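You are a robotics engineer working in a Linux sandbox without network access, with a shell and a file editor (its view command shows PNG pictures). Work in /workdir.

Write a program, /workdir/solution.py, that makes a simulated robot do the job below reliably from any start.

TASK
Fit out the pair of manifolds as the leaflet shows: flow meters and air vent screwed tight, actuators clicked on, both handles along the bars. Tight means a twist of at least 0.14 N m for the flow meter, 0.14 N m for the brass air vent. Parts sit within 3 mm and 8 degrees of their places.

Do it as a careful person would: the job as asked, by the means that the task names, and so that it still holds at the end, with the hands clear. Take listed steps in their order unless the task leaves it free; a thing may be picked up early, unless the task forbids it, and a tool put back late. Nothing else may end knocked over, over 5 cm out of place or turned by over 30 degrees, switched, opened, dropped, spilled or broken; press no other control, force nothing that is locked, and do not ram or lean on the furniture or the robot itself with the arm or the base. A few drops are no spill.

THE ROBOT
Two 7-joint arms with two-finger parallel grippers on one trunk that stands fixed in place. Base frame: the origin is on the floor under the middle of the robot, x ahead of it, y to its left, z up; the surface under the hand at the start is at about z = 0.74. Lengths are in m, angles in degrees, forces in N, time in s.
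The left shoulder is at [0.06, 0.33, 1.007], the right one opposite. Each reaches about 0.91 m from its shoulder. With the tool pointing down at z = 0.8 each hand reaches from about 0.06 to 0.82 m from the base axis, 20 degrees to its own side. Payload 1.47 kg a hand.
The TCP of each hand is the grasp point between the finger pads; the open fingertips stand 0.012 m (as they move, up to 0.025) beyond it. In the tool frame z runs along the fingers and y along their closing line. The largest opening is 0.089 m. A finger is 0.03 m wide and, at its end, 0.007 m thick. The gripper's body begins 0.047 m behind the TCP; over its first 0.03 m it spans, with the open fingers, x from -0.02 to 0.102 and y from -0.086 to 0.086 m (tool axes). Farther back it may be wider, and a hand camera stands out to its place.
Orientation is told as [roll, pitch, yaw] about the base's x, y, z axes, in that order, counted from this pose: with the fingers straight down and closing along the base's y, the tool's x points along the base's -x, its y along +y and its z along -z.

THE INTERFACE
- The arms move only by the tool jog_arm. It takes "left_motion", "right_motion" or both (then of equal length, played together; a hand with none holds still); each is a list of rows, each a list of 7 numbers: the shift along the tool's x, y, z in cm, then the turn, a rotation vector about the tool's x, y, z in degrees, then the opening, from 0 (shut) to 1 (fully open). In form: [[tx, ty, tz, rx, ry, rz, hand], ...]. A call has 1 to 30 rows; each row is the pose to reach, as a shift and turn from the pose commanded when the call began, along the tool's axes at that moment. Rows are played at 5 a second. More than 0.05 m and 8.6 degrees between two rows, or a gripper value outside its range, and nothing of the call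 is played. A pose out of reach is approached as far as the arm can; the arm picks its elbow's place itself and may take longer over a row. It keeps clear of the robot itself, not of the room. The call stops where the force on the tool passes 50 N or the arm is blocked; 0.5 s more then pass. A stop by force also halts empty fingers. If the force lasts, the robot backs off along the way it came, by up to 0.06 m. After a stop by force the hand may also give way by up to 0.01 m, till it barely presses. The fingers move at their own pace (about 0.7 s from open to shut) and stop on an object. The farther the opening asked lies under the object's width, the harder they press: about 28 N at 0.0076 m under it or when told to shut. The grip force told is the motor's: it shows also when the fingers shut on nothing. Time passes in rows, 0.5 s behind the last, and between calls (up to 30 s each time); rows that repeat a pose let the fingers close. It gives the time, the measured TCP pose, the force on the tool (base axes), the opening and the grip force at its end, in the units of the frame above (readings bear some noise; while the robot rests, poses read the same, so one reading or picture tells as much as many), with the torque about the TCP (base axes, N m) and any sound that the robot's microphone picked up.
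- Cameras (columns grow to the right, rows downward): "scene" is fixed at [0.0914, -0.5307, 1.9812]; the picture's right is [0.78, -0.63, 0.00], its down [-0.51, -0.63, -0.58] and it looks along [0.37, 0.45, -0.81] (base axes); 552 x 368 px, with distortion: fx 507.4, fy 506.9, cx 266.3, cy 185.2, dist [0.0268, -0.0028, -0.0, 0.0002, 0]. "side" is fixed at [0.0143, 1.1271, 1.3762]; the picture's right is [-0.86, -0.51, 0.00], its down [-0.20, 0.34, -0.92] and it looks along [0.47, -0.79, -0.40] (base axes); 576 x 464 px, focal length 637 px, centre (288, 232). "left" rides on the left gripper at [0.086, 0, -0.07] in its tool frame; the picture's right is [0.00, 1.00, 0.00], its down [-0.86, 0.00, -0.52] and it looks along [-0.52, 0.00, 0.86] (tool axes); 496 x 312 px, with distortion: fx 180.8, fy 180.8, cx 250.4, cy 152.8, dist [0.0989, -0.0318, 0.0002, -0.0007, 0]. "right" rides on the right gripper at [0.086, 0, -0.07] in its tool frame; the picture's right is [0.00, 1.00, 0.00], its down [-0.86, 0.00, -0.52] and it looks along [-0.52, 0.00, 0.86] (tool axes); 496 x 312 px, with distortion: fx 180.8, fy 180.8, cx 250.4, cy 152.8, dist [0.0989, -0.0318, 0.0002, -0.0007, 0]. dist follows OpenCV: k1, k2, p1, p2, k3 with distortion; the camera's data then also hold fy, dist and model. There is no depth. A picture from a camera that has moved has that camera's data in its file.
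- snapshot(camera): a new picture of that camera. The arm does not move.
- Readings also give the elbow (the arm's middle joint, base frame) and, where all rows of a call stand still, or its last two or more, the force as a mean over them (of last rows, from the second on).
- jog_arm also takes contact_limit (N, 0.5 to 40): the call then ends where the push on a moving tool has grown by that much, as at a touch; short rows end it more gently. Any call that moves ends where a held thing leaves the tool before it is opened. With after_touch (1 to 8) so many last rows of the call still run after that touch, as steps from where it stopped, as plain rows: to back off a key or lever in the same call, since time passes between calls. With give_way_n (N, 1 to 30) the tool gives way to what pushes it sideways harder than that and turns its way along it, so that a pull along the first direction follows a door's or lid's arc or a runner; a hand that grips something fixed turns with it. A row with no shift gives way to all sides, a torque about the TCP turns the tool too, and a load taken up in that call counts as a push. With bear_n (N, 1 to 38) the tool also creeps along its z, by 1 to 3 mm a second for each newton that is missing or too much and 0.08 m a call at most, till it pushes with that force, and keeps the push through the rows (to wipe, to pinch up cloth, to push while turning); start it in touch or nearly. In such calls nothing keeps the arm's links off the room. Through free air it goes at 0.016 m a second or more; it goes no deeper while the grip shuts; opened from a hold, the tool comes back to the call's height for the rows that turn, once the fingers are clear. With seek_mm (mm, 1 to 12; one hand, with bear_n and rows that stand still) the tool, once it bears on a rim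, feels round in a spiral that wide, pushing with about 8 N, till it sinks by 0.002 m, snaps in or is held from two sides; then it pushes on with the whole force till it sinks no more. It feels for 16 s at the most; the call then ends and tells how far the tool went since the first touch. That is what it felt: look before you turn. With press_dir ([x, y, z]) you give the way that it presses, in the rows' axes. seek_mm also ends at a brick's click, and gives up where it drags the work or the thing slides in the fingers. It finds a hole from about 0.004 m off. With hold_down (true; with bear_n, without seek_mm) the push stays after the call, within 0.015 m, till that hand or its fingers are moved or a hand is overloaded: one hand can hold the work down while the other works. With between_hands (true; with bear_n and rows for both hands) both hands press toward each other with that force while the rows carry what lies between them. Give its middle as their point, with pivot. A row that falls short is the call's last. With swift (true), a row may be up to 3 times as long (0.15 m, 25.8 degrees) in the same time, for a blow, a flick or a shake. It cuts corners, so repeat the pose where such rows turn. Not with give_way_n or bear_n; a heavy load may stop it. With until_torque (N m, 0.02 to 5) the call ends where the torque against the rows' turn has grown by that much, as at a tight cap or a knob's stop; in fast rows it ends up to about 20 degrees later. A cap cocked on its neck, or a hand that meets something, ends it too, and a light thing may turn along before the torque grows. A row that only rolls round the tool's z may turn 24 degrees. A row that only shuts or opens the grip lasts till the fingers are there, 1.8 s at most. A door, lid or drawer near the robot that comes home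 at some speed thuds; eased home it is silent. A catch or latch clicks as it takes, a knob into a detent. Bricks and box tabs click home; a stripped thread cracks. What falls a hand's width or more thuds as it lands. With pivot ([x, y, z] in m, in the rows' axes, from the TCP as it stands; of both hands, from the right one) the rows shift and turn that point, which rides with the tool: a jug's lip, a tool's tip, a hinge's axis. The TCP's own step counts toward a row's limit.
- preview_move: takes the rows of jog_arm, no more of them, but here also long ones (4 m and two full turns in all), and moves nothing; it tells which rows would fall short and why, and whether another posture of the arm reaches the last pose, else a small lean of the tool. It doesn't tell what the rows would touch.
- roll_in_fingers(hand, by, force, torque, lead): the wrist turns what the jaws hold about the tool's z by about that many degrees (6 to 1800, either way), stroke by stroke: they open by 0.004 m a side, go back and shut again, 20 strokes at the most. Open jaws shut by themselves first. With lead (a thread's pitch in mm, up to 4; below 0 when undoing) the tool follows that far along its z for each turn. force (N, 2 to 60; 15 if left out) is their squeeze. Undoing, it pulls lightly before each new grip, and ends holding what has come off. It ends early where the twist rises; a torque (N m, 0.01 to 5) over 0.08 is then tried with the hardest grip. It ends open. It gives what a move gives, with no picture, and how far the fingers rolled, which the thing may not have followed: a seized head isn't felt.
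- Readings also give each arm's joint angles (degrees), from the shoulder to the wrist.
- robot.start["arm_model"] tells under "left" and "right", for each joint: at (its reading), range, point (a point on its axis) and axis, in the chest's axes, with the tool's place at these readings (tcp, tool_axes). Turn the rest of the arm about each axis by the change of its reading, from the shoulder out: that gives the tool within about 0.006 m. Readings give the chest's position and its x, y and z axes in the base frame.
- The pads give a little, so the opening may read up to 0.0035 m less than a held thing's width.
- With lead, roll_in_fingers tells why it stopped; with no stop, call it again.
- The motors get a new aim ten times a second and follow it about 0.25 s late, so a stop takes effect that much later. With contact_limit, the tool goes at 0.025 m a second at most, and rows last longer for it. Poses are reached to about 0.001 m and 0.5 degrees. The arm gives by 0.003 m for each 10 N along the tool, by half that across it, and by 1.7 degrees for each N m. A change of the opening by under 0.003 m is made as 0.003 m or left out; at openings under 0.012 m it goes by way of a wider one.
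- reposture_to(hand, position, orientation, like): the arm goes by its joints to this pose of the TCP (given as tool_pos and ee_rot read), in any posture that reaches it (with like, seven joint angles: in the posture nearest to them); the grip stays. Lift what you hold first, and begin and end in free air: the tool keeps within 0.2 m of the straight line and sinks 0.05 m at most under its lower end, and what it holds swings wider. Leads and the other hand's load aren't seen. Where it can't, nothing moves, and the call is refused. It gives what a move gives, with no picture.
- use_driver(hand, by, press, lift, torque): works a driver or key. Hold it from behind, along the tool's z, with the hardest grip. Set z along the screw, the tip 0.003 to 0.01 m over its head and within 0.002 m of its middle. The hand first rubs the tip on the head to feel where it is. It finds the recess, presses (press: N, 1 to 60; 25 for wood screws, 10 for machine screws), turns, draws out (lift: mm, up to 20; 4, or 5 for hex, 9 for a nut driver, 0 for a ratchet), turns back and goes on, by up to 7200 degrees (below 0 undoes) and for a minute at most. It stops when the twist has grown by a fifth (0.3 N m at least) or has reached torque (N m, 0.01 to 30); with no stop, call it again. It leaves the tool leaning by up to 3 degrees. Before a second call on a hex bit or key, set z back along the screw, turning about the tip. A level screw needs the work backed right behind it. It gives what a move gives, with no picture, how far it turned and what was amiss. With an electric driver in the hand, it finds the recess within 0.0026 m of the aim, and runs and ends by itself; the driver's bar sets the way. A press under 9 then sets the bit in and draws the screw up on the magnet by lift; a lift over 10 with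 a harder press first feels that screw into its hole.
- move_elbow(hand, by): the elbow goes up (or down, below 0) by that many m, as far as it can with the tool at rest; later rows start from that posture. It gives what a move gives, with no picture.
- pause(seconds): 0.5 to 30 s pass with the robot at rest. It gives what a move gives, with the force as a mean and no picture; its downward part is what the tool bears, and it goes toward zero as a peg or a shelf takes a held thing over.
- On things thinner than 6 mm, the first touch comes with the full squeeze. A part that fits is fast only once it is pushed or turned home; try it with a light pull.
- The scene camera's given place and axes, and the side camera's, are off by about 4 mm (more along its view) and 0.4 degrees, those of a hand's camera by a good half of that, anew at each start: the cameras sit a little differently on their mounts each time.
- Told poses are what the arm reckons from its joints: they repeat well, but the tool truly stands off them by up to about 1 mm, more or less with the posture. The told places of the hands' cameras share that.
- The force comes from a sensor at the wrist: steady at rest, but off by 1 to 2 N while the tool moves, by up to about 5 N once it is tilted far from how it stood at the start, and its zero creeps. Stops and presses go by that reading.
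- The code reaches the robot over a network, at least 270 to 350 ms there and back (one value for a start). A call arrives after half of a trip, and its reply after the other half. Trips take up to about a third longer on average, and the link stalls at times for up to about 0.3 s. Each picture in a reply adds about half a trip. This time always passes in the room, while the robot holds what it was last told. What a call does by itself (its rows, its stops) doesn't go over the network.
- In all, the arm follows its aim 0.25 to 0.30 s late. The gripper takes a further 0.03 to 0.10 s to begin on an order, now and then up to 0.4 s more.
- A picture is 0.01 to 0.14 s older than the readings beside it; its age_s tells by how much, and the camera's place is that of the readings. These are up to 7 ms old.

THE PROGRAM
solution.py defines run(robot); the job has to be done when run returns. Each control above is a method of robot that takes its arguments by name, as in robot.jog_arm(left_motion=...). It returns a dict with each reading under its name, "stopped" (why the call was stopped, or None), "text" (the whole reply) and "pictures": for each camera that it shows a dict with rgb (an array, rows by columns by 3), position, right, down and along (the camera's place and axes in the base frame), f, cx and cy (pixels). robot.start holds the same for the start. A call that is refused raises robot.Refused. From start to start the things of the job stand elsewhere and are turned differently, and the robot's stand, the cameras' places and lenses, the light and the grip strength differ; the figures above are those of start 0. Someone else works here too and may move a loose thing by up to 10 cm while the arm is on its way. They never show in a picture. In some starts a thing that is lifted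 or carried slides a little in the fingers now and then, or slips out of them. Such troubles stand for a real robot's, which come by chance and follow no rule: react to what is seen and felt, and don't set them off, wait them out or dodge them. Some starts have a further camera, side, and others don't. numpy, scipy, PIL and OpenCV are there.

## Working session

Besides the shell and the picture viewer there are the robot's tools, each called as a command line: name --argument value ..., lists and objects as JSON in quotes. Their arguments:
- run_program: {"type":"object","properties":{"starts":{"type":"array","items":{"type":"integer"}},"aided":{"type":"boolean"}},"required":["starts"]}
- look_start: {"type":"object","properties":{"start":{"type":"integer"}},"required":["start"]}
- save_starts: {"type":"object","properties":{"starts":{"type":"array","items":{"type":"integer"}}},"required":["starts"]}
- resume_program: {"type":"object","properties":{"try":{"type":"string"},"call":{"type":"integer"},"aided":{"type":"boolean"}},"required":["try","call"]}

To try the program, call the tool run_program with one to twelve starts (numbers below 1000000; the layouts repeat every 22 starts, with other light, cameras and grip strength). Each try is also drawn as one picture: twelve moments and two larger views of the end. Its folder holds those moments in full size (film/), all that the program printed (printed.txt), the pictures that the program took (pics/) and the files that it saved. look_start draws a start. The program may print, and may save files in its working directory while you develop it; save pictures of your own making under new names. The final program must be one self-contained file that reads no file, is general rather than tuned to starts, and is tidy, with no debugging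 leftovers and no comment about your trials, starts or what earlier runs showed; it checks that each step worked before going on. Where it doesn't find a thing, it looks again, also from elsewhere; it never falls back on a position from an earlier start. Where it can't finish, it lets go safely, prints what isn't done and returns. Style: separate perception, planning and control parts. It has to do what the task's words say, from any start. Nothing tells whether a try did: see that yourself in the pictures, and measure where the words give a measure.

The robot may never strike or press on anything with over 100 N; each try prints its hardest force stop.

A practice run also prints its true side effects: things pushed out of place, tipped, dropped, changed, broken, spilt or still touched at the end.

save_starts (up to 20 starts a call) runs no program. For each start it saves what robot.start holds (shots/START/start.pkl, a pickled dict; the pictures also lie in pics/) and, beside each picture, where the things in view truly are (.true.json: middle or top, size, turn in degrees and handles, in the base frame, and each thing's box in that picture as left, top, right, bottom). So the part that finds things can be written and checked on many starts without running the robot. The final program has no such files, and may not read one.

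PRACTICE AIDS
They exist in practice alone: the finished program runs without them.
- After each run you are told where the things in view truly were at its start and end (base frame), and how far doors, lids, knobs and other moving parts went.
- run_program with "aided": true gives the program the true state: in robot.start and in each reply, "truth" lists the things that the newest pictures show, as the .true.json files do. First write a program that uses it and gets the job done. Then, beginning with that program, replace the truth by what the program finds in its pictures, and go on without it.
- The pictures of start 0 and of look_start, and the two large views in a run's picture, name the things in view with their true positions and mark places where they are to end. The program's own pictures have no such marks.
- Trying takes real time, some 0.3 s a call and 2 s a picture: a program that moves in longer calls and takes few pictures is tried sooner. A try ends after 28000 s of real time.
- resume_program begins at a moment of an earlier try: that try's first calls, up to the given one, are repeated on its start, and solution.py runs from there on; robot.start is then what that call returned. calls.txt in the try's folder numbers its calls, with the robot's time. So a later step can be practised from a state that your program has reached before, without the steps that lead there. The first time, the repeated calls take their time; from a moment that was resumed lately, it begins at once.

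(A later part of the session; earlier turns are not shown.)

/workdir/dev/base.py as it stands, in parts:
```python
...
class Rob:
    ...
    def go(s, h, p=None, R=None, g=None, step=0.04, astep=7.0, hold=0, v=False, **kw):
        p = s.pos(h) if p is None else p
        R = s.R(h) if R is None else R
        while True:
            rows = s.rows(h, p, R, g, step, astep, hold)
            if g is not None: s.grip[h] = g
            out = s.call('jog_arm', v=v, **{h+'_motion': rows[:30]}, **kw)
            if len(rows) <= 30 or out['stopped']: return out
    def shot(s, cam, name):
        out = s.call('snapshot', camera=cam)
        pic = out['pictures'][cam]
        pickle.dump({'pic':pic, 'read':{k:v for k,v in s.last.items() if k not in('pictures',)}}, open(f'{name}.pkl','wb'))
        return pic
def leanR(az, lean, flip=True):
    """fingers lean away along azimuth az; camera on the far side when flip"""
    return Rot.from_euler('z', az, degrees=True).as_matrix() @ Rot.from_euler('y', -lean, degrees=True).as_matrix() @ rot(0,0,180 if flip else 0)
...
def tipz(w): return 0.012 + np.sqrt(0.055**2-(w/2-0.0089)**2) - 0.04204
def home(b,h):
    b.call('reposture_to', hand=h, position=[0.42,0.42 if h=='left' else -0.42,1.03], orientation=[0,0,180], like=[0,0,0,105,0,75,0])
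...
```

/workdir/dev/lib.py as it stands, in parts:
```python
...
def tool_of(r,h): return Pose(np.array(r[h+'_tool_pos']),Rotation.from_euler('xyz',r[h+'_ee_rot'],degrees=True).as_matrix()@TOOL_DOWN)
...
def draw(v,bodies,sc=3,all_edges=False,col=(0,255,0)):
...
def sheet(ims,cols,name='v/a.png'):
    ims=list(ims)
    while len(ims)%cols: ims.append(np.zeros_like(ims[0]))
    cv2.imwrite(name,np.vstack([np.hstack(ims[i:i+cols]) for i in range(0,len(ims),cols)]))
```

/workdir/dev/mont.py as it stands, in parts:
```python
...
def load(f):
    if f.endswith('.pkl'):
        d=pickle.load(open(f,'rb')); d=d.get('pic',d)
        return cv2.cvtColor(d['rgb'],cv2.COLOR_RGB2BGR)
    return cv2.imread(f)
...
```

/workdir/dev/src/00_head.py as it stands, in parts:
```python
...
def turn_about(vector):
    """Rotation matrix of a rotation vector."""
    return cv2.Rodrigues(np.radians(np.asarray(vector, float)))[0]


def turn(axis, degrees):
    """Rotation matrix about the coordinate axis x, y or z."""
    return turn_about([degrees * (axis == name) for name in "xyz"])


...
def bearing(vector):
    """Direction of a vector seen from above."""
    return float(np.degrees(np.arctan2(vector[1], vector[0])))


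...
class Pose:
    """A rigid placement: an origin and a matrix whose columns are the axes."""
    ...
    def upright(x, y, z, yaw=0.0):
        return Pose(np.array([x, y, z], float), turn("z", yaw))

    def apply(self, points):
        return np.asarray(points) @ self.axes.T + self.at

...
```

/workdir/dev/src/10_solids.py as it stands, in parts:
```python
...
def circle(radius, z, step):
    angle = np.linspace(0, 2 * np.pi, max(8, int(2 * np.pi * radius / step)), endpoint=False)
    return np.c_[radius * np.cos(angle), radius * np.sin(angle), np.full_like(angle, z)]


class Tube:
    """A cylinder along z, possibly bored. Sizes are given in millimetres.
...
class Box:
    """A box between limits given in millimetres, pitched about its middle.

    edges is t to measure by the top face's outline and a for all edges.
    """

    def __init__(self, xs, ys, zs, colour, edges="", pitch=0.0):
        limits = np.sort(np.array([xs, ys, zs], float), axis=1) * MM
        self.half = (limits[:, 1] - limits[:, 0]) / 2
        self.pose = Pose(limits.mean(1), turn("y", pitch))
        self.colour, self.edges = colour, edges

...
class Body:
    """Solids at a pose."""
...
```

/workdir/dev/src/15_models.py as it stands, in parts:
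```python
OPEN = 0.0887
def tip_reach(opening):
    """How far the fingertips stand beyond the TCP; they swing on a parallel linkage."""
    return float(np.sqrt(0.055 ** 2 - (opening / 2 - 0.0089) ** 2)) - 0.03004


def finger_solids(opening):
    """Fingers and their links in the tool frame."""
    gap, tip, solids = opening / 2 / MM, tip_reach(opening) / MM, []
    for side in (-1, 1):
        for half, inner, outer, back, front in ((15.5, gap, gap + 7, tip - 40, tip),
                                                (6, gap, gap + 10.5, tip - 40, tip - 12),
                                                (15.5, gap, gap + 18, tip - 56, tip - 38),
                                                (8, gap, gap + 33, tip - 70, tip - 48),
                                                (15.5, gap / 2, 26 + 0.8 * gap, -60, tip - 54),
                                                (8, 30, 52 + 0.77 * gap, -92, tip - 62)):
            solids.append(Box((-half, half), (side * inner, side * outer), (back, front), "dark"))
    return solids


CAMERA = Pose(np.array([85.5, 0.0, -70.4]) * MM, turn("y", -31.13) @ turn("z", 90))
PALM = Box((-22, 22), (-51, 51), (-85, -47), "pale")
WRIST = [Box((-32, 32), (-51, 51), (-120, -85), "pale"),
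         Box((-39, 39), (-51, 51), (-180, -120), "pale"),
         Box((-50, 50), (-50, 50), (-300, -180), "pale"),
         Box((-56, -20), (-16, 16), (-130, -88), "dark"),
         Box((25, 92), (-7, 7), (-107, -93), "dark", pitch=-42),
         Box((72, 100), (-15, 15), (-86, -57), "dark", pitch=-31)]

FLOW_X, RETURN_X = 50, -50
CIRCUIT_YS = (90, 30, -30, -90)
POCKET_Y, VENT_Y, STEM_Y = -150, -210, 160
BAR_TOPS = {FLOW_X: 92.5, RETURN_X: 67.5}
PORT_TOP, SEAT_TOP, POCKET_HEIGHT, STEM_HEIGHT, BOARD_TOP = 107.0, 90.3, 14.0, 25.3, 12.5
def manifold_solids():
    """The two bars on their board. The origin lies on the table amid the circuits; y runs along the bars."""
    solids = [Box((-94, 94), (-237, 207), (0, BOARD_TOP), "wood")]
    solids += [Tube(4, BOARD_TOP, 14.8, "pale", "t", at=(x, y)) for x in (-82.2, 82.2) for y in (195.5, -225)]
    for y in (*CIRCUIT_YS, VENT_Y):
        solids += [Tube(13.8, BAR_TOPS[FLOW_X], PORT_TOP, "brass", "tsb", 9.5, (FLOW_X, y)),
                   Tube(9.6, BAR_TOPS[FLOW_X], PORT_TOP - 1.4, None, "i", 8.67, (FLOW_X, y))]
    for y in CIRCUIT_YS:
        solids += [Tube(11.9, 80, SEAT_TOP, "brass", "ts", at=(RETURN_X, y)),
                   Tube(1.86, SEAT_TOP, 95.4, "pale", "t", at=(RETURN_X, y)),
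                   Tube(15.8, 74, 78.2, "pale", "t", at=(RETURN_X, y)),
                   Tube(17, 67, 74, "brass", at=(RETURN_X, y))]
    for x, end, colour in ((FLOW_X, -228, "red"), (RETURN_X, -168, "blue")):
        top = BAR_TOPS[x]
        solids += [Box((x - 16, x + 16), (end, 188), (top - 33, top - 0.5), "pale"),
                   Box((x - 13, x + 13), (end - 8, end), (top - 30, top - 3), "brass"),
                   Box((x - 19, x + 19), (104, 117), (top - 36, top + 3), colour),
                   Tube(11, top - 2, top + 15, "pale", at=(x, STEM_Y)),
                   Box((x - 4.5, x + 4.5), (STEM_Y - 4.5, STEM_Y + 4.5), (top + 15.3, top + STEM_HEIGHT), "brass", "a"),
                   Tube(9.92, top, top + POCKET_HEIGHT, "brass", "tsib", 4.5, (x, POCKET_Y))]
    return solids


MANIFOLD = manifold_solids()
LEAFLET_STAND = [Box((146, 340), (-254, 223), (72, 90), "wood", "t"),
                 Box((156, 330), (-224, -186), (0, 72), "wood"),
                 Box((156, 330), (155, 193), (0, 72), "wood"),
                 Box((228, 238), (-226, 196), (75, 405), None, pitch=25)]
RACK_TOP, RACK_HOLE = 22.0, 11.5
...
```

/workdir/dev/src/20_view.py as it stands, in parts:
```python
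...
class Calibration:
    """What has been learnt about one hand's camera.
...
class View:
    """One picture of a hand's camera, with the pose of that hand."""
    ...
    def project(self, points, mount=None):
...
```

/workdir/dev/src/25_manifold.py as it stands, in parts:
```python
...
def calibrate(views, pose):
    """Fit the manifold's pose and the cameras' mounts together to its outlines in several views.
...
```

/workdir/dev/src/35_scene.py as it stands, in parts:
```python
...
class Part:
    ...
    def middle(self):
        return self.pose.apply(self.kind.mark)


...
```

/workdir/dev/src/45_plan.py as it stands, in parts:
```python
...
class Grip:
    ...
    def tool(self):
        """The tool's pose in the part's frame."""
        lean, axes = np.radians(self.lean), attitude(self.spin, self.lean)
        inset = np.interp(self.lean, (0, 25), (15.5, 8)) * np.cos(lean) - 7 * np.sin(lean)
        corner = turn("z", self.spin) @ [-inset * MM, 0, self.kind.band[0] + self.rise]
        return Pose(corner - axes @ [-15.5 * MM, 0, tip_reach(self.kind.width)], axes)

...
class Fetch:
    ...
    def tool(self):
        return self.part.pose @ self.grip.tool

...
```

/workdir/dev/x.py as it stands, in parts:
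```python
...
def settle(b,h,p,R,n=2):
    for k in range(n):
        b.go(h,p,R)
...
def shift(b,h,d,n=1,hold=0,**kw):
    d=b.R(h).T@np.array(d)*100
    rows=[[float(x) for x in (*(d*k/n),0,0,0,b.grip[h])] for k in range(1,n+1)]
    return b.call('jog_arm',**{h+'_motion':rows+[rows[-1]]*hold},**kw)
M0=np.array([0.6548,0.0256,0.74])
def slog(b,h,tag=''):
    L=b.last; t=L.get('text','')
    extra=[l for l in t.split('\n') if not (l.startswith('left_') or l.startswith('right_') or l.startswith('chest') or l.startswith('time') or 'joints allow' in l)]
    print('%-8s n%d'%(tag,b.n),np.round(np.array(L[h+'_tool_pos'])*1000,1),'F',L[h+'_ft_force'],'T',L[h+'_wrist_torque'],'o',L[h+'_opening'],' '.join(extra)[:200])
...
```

View /workdir/v/a.png

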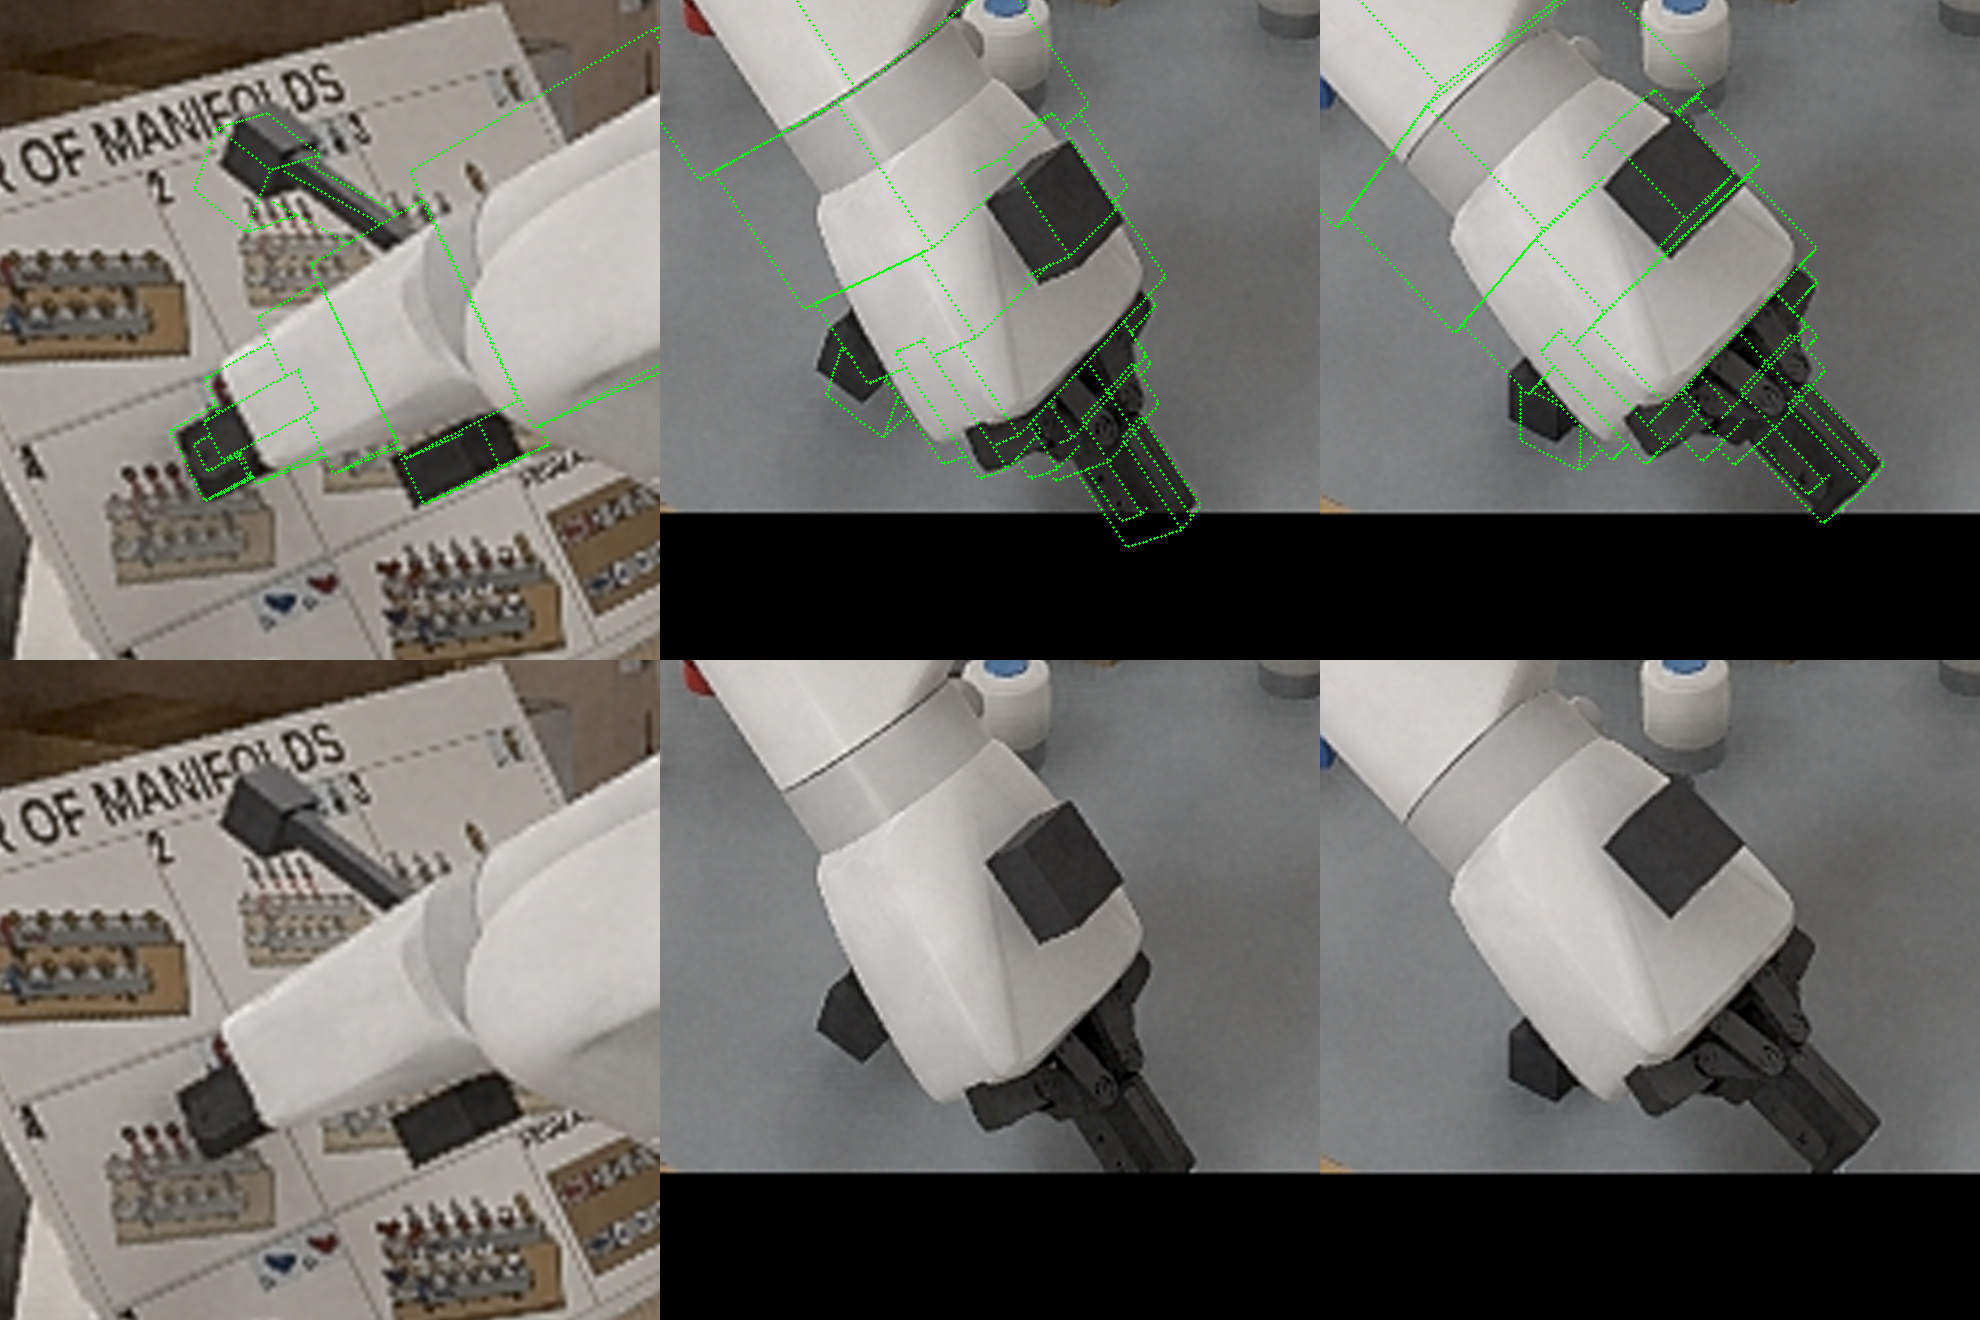

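View /workdir/v/b.png

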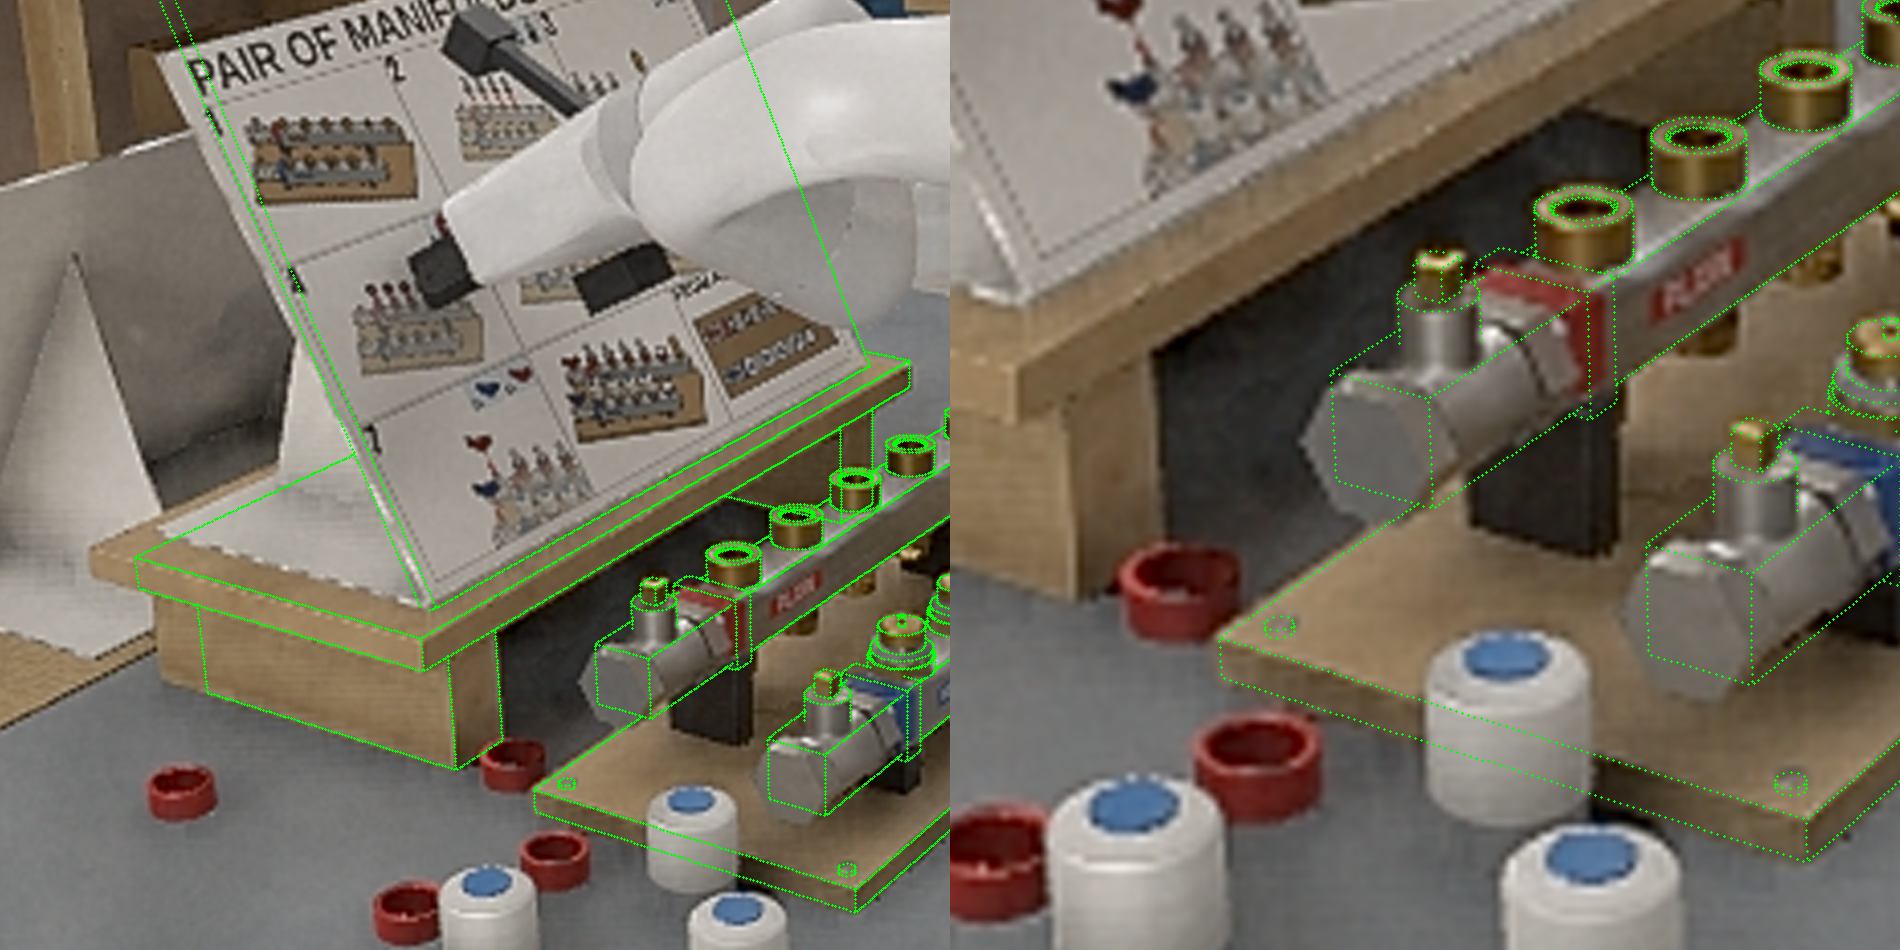

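```bash
cd /workdir; cat > dev/e11.py <<'E'
def run(robot):
    b = Rob(robot); h='left'
    home(b,'right'); home(b,h)
    pic=robot.start['pictures']['side']; al=np.array(pic['along']); ri=np.array(pic['right']); dn=np.array(pic['down'])
    c=np.array(pic['position'])+al*0.62
    for n,g,x in (('xz',0,-ri),('xz_open',0.047,-ri),('yz_open',0.047,al),('yz',0,al),('yz_wide',0.0887,al)):
        R=np.array([x,np.cross(dn,x),dn]).T
        p=c-R@np.array([0.02 if 'x' in n else 0,0,-0.08])
        b.go(h,p,R,g=g/0.0887); settle(b,h,p,R,1); slog(b,h,n); b.shot('side',n)
    home(b,h)
    for k,(p,az,lean) in enumerate((([0.72,0.33,0.87],-80,50),([0.70,0.23,0.92],-20,20),([0.60,0.33,0.87],-50,55),([0.82,0.36,0.98],-60,60))):
        b.go(h,[*p[:2],0.98],leanR(az,lean),g=1); b.go(h,p,leanR(az,lean)); slog(b,h,'v'); b.shot(h,'v%d'%k); b.go(h,[*p[:2],0.98])
    b.go(h,[0.72,0.2,1.0],leanR(0,60),g=0)
    R=leanR(0,60); tip=M0+[0.2275,0.1,0.24]; p=tip-R@np.array([0.0155,0,tipz(0)])
    settle(b,h,p,R,2); slog(b,h,'before leaf'); print('expected x',p[0])
    shift(b,h,[0.045,0,0],n=18,contact_limit=3); slog(b,h,'leaflet'); shift(b,h,[-0.1,0,0],n=4)
    home(b,h)
E
cat dev/base.py dev/x.py dev/e11.py > solution.py
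```

```text
(no output)
```

run_program --starts '[0]' --aided true

```text
start 0: the program ran to its end; ended at 70 s after 40 calls; force stops 0; side effects: none; picture: runs/015_start0/film.png
truly, at the start (base frame, m): red lock ring middle [0.703, 0.276, 0.747], turned -96.0 degrees; red lock ring middle [0.731, 0.348, 0.747], turned -91.0 degrees; red lock ring middle [0.781, 0.209, 0.747], turned -95.0 degrees; red lock ring middle [0.906, 0.318, 0.747], turned -67.0 degrees; red thermometer middle [0.667, -0.339, 0.764], turned -96.0 degrees; red butterfly handle middle [0.542, 0.448, 0.752], turned -39.0 degrees; blue thermometer middle [0.674, -0.269, 0.764], turned -96.0 degrees; blue butterfly handle middle [0.724, 0.44, 0.752], turned 9.0 degrees; flow meter middle [0.54, -0.254, 0.785], turned -96.0 degrees; valve actuator middle [0.471, 0.195, 0.766], turned -103.0 degrees; flow meter middle [0.605, -0.261, 0.785], turned -81.0 degrees; valve actuator middle [0.561, 0.33, 0.766], turned -62.0 degrees; flow meter middle [0.532, -0.324, 0.785], turned -66.0 degrees; valve actuator middle [0.633, 0.261, 0.766], turned -73.0 degrees; flow meter middle [0.597, -0.331, 0.785], turned -51.0 degrees; valve actuator middle [0.668, 0.368, 0.766], turned -113.0 degrees
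truly, at the end (base frame, m): red lock ring middle [0.703, 0.276, 0.747], turned -96.0 degrees; red lock ring middle [0.731, 0.348, 0.747], turned -91.0 degrees; red lock ring middle [0.781, 0.209, 0.747], turned -95.0 degrees; red lock ring middle [0.906, 0.318, 0.747], turned -67.0 degrees; red thermometer middle [0.667, -0.339, 0.764], turned -96.0 degrees; red butterfly handle middle [0.542, 0.448, 0.752], turned -39.0 degrees; blue thermometer middle [0.674, -0.269, 0.764], turned -96.0 degrees; blue butterfly handle middle [0.724, 0.44, 0.752], turned 9.0 degrees; flow meter middle [0.54, -0.254, 0.785], turned -96.0 degrees; valve actuator middle [0.471, 0.195, 0.766], turned -103.0 degrees; flow meter middle [0.605, -0.261, 0.785], turned -81.0 degrees; valve actuator middle [0.561, 0.33, 0.766], turned -62.0 degrees; flow meter middle [0.532, -0.324, 0.785], turned -66.0 degrees; valve actuator middle [0.633, 0.261, 0.766], turned -73.0 degrees; flow meter middle [0.597, -0.331, 0.785], turned -51.0 degrees; valve actuator middle [0.668, 0.368, 0.766], turned -113.0 degrees
xz       n4 [ 270.1  655.  1056.9] F [-0.6, -0.1, -0.3] T [0.07, -0.09, -0.03] o 0.0 
xz_open  n7 [ 270.4  655.1 1055.8] F [-0.3, -0.1, -0.3] T [0.07, -0.05, -0.02] o 0.0476 
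yz_open  n10 [ 287.   664.7 1056.9] F [-0.6, 0.0, -0.3] T [0.05, -0.09, -0.02] o 0.0476 
yz       n13 [ 288.1  664.  1055.8] F [-0.7, -0.2, -0.6] T [0.09, -0.1, -0.04] o 0.0 
yz_wide  n16 [ 287.5  664.5 1057.1] F [-0.9, -0.2, -0.3] T [0.07, -0.14, -0.05] o 0.0887 
v        n20 [720.8 330.3 871. ] F [1.3, 0.3, 0.1] T [-0.12, 0.13, -0.15] o 0.0887 
v        n24 [699.3 228.4 919.9] F [0.3, -0.1, -0.5] T [-0.01, 0.03, -0.02] o 0.0887 
v        n28 [600.2 331.2 868.9] F [0.9, 0.0, -0.9] T [-0.14, 0.04, -0.1] o 0.0887 
v        n32 [819.3 359.6 979.2] F [0.9, 0.0, -0.8] T [-0.18, 0.04, -0.13] o 0.0887 
before leaf n37 [853.1 125.1 979.4] F [-0.4, -0.4, -2.3] T [0.01, -0.28, -0.02] o 0.0 
expected x 0.8535617596538858
leaflet  n38 [876.8 124.7 979.3] F [-0.6, -0.3, -1.9] T [-0.01, -0.26, -0.03] o 0.0 stopped in row 12 (left hand): the force on the tool changed by as much as was asked; the commanded pose now lies on the row's line, as far along as the tool got
```

```bash
cd /workdir; cat > /tmp/p6.py <<'E'
exec(open('/workdir/dev/lib.py').read())
C=Calibration()
def rect(n,ax,off,us,zs,S=4,models=None):
    d=pickle.load(open(f'/workdir/runs/015_start0/{n}.pkl','rb')); v=View(d['pic'],0.0,C); tool=tool_of(d['read'],'left')
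    U,Z=np.meshgrid(np.arange(*us,1/S),np.arange(*zs,1/S)); P=np.zeros(U.shape+(3,)); P[...,ax]=U; P[...,2]=Z
    px=v.project(tool.apply(P*MM))+off
    im=cv2.remap((255*(v.image/255)**0.6).astype(np.uint8)[...,::-1],px[...,0].astype(np.float32),px[...,1].astype(np.float32),cv2.INTER_CUBIC)
    for u in range(us[0],us[1],10):
        for z in range(zs[0],zs[1],10): cv2.circle(im,((u-us[0])*S,(z-zs[0])*S),2 if u%50==0 and z%50==0 else 1,(0,0,255) if u%50==0 or z%50==0 else (0,255,0),-1)
    for u in range(us[0],us[1],10):
        if u%50==0: cv2.putText(im,str(u),((u-us[0])*S,15),0,0.5,(0,255,255),1)
    for z in range(zs[0],zs[1],10):
        if z%50==0: cv2.putText(im,str(z),(0,(z-zs[0])*S),0,0.5,(0,255,255),1)
    return im
off=np.array(eval(sys.argv[1]))
cv2.imwrite('v/a.png',np.hstack([rect('xz',0,off,(-70,120),(-210,40),5),rect('yz_open',1,off,(-90,90),(-210,40),5)]))
cv2.imwrite('v/b.png',np.hstack([rect('yz',1,off,(-90,90),(-130,40),5),rect('yz_wide',1,off,(-100,100),(-130,40),5)]))
E
OMP_NUM_THREADS=1 python /tmp/p6.py "(0,4)"
```

```text
(no output)
```

View /workdir/v/a.png

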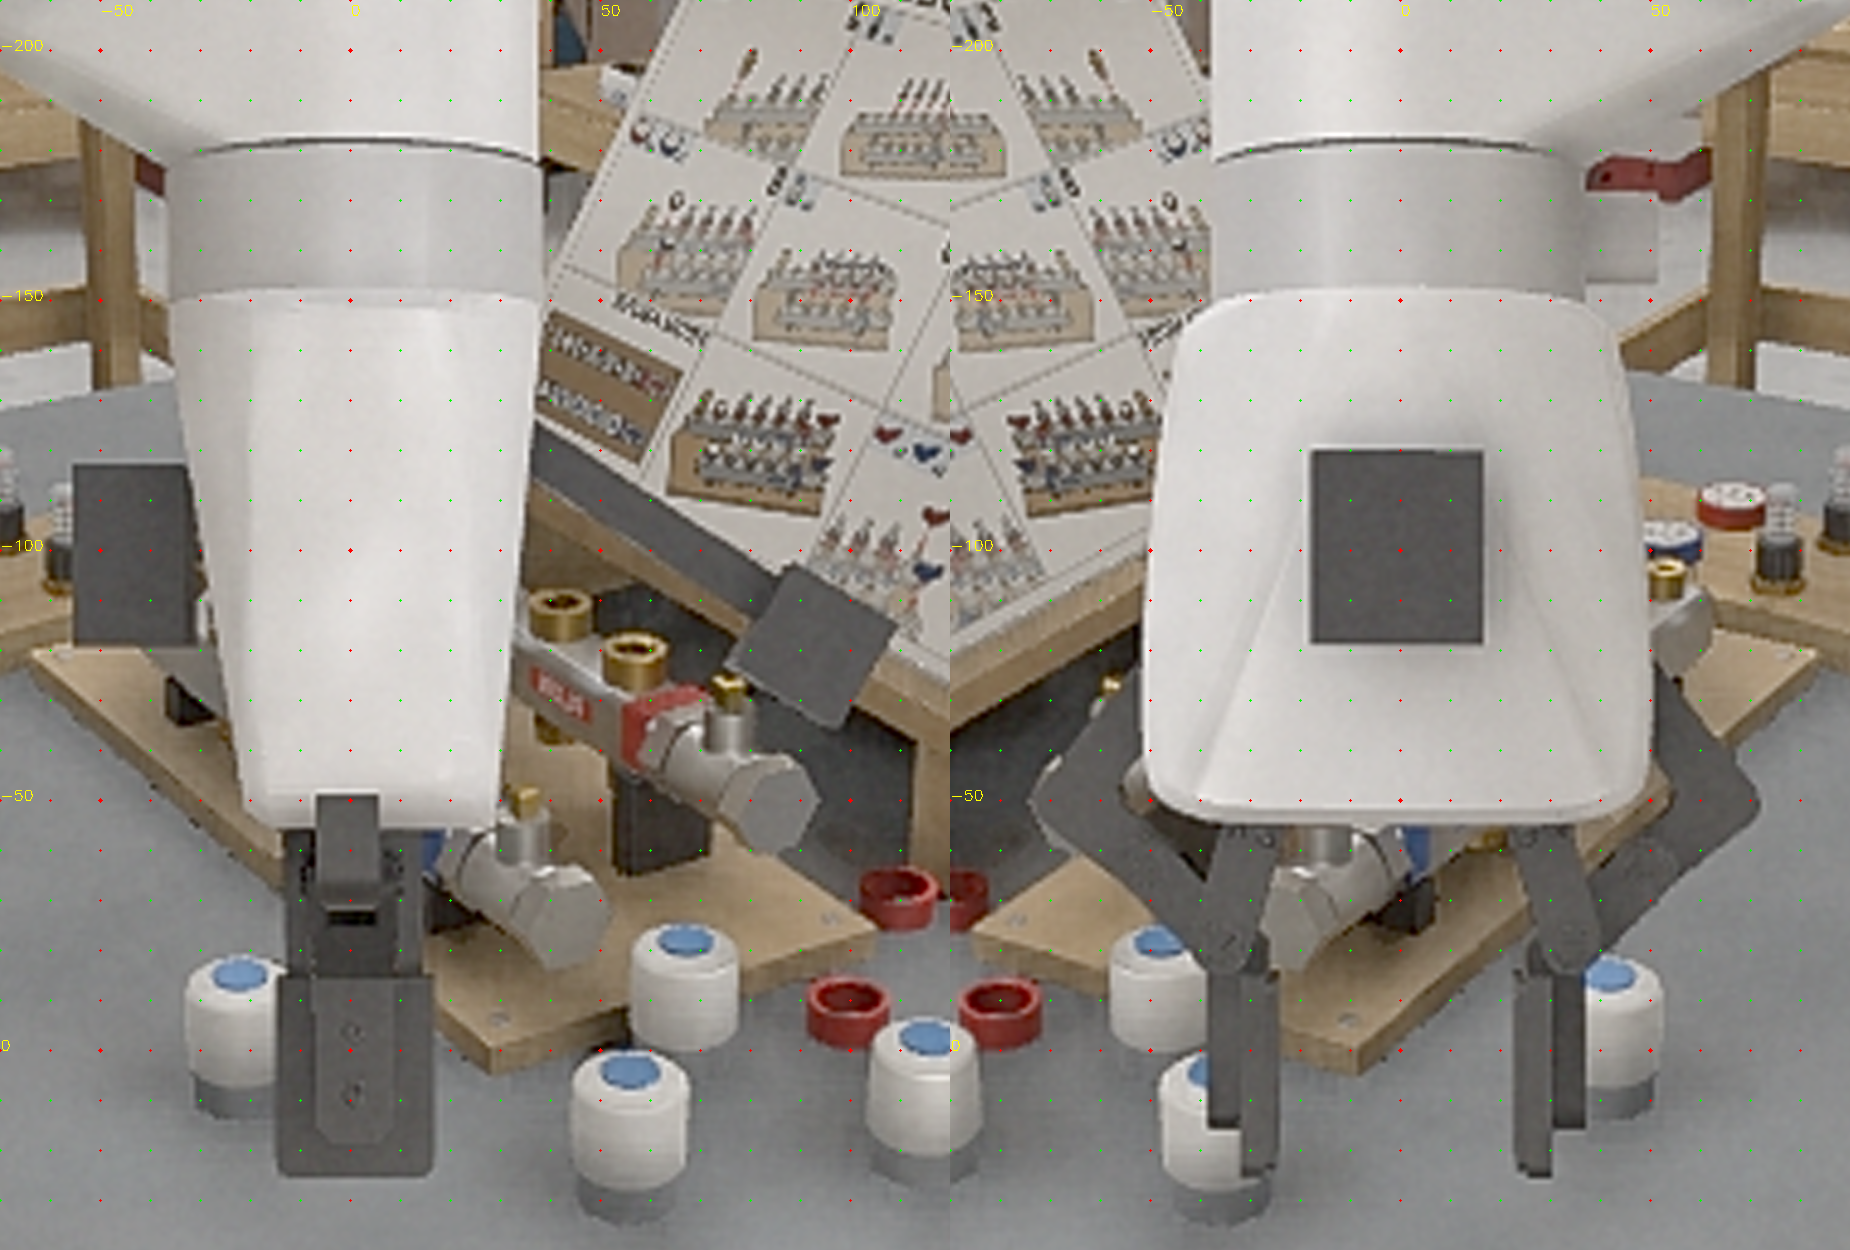

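View /workdir/v/b.png

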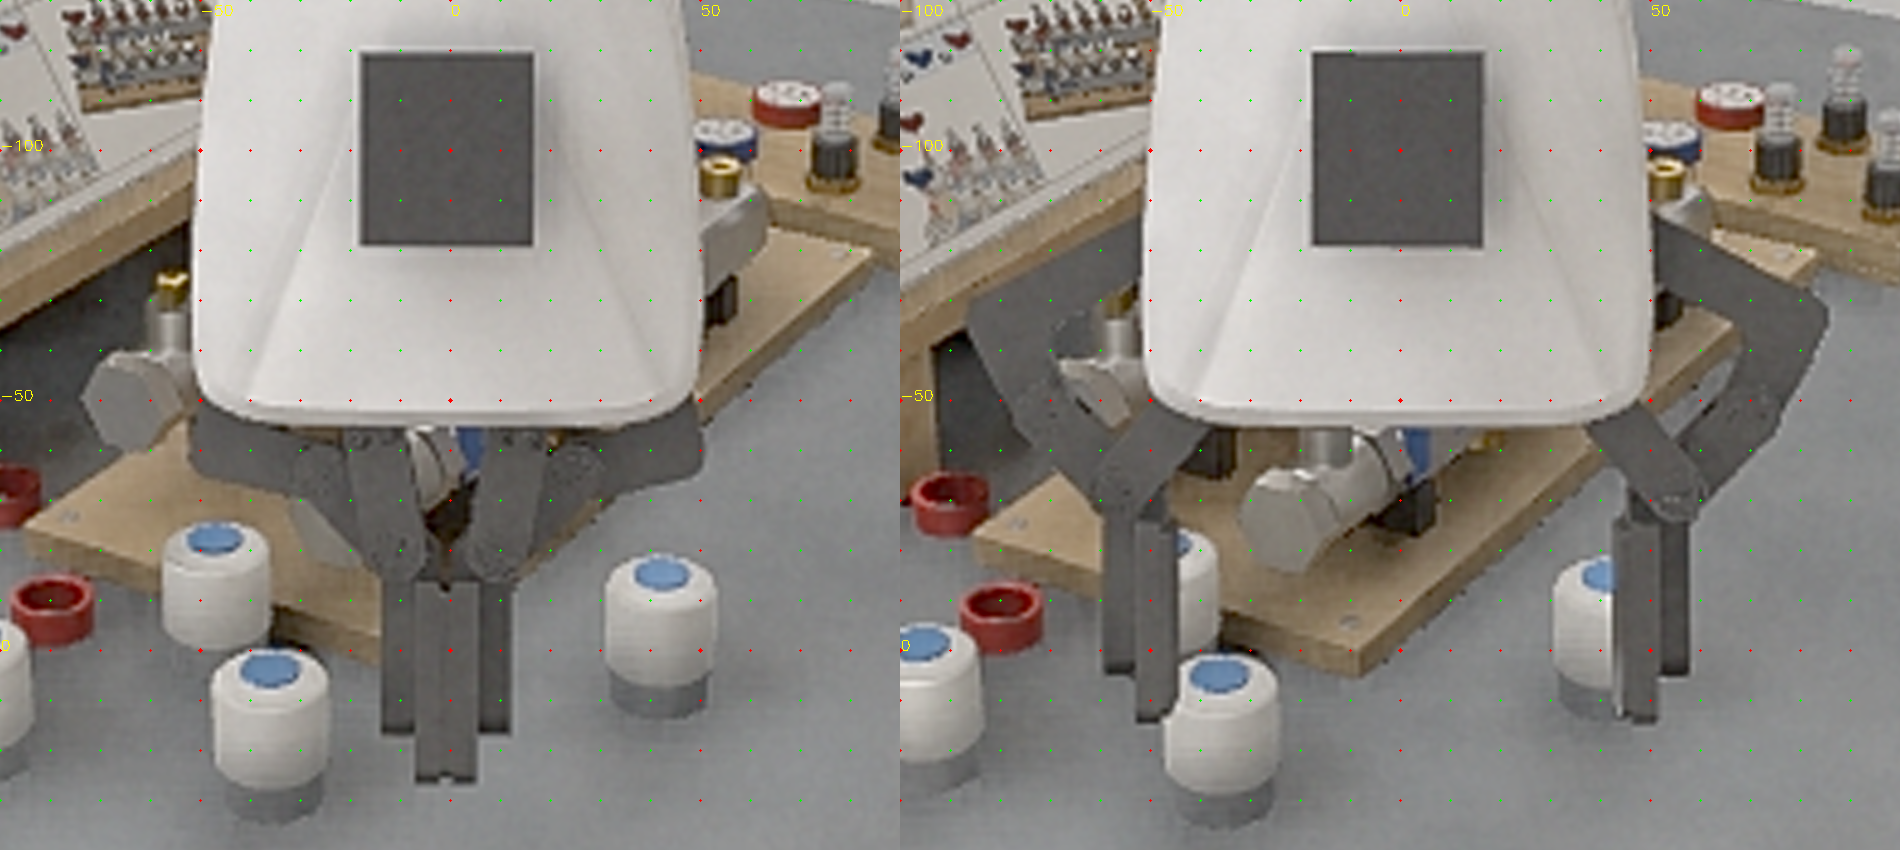

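```bash
cd /workdir; python - <<'E'
p='dev/src/10_solids.py'; s=open(p).read()
s=s.replace('''    """A box between limits given in millimetres, pitched about its middle.''','''    """A box between limits given in millimetres, pitched or rolled about its middle.''')
s=s.replace('''edges="", pitch=0.0):''','''edges="", pitch=0.0, roll=0.0):''').replace('''turn("y", pitch))''','''turn_about([roll, pitch, 0]))''')
open(p,'w').write(s)
p='dev/src/15_models.py'; s=open(p).read()
a=s.index('def finger_solids'); b=s.index('FLOW_X, RETURN_X =')
s=s[:a]+'''def finger_solids(opening):
    """The fingers and their links in the tool frame."""
    gap, tip, solids = opening / 2 / MM, tip_reach(opening) / MM, []
    knuckle = np.array([gap + 12, tip - 47])
    elbow = np.array([np.interp(gap, (0, 24, 44), (45, 66, 79)), np.interp(gap, (0, 24, 44), (-43, -52, -66))])
    (y, z), length = (knuckle + elbow) / 2, np.linalg.norm(elbow - knuckle) / 2
    for side in (-1, 1):
        solids += [Box((-15.5, 15.5), (side * gap, side * (gap + 7)), (tip - 40, tip), "dark"),
                   Box((-7.5, 7.5), (side * gap, side * (gap + 13.5)), (tip - 40, tip - 8), "dark"),
                   Box((-13, 13), (side * (gap + 3), side * (gap + 18)), (tip - 54, tip - 39), "dark"),
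                   Box((-13, 13), (side * (gap / 2 + 6), side * (22 + 0.8 * gap)), (-50, tip - 54), "dark"),
                   Box((-6.5, 6.5), (side * (y - length), side * (y + length + 4)), (z - 7, z + 7), "dark",
                       roll=side * bearing(elbow - knuckle)),
                   Box((-6.5, 6.5), (side * 45, side * (elbow[0] + 6)), (elbow[1] - 22, elbow[1] + 2), "dark")]
    return solids


CAMERA = Pose(np.array([85.5, 0.0, -70.4]) * MM, turn("y", -31.13) @ turn("z", 90))
PALM = Box((-22, 28), (-50, 50), (-60, -47), "pale")
WRIST = [*(Box((-13.5 + 0.16 * z, 24 - 0.1 * z), (-50.5, 50.5), (z, z + 18), "pale") for z in range(-150, -77, 18)),
         Tube(38, -180, -150, "pale"),
         Tube(50, -300, -180, "pale"),
         Box((-56, -25), (-16, 16), (-118, -82), "dark"),
         Box((30, 90), (-6, 6), (-111, -99), "dark", pitch=-30),
         Box((79.5, 103.5), (-12, 12), (-92.5, -68.5), "dark", pitch=-31)]

'''+s[b:]
s=s.replace('''                   Box((x - 19, x + 19), (104, 117), (top - 36, top + 3), colour),
''','''                   Box((x - 19, x + 19), (104, 117), (top - 36, top + 3), colour),
                   Box((x - 20, x + 20), (178, 194), (top - 35, top + 2), "pale"),
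                   *(Box((x - 20, x + 20), (y - 8, y + 8), (BOARD_TOP, top - 33), None) for y in (125, -120)),
''')
s=s.replace('''(146, 340), (-254, 223)''','''(146, 390), (-254, 223)''').replace('(156, 330)','(156, 380)')
s=s.replace('''Box((228, 238), (-226, 196), (75, 405), None, pitch=25)]''','''Box((242, 248), (-226, 196), (71, 381), None, pitch=30)]''')
open(p,'w').write(s)
E
cat > /tmp/p7.py <<'E'
exec(open('/workdir/dev/lib.py').read())
C=Calibration(); V=[View(pickle.load(open(f'/workdir/runs/015_start0/v{k}.pkl','rb'))['pic'],OPEN,C) for k in range(4)]
M,q=calibrate(V,Pose.upright(0.6548,0.0252,0.74,0)); print(M.at,q,C.mount/MOUNT_UNITS)
sheet([draw(v,[Body(LEAFLET_STAND,M),Body(MANIFOLD,M),v.hand],2,True) for v in V],2)
E
OMP_NUM_THREADS=1 python /tmp/p7.py
```

```text
[0.65429412 0.02514947 0.74      ] 0.8084848484848485 [ 0.2205354   1.38493116 -1.13913739 -0.12180738  0.11757375  0.03569884]
```

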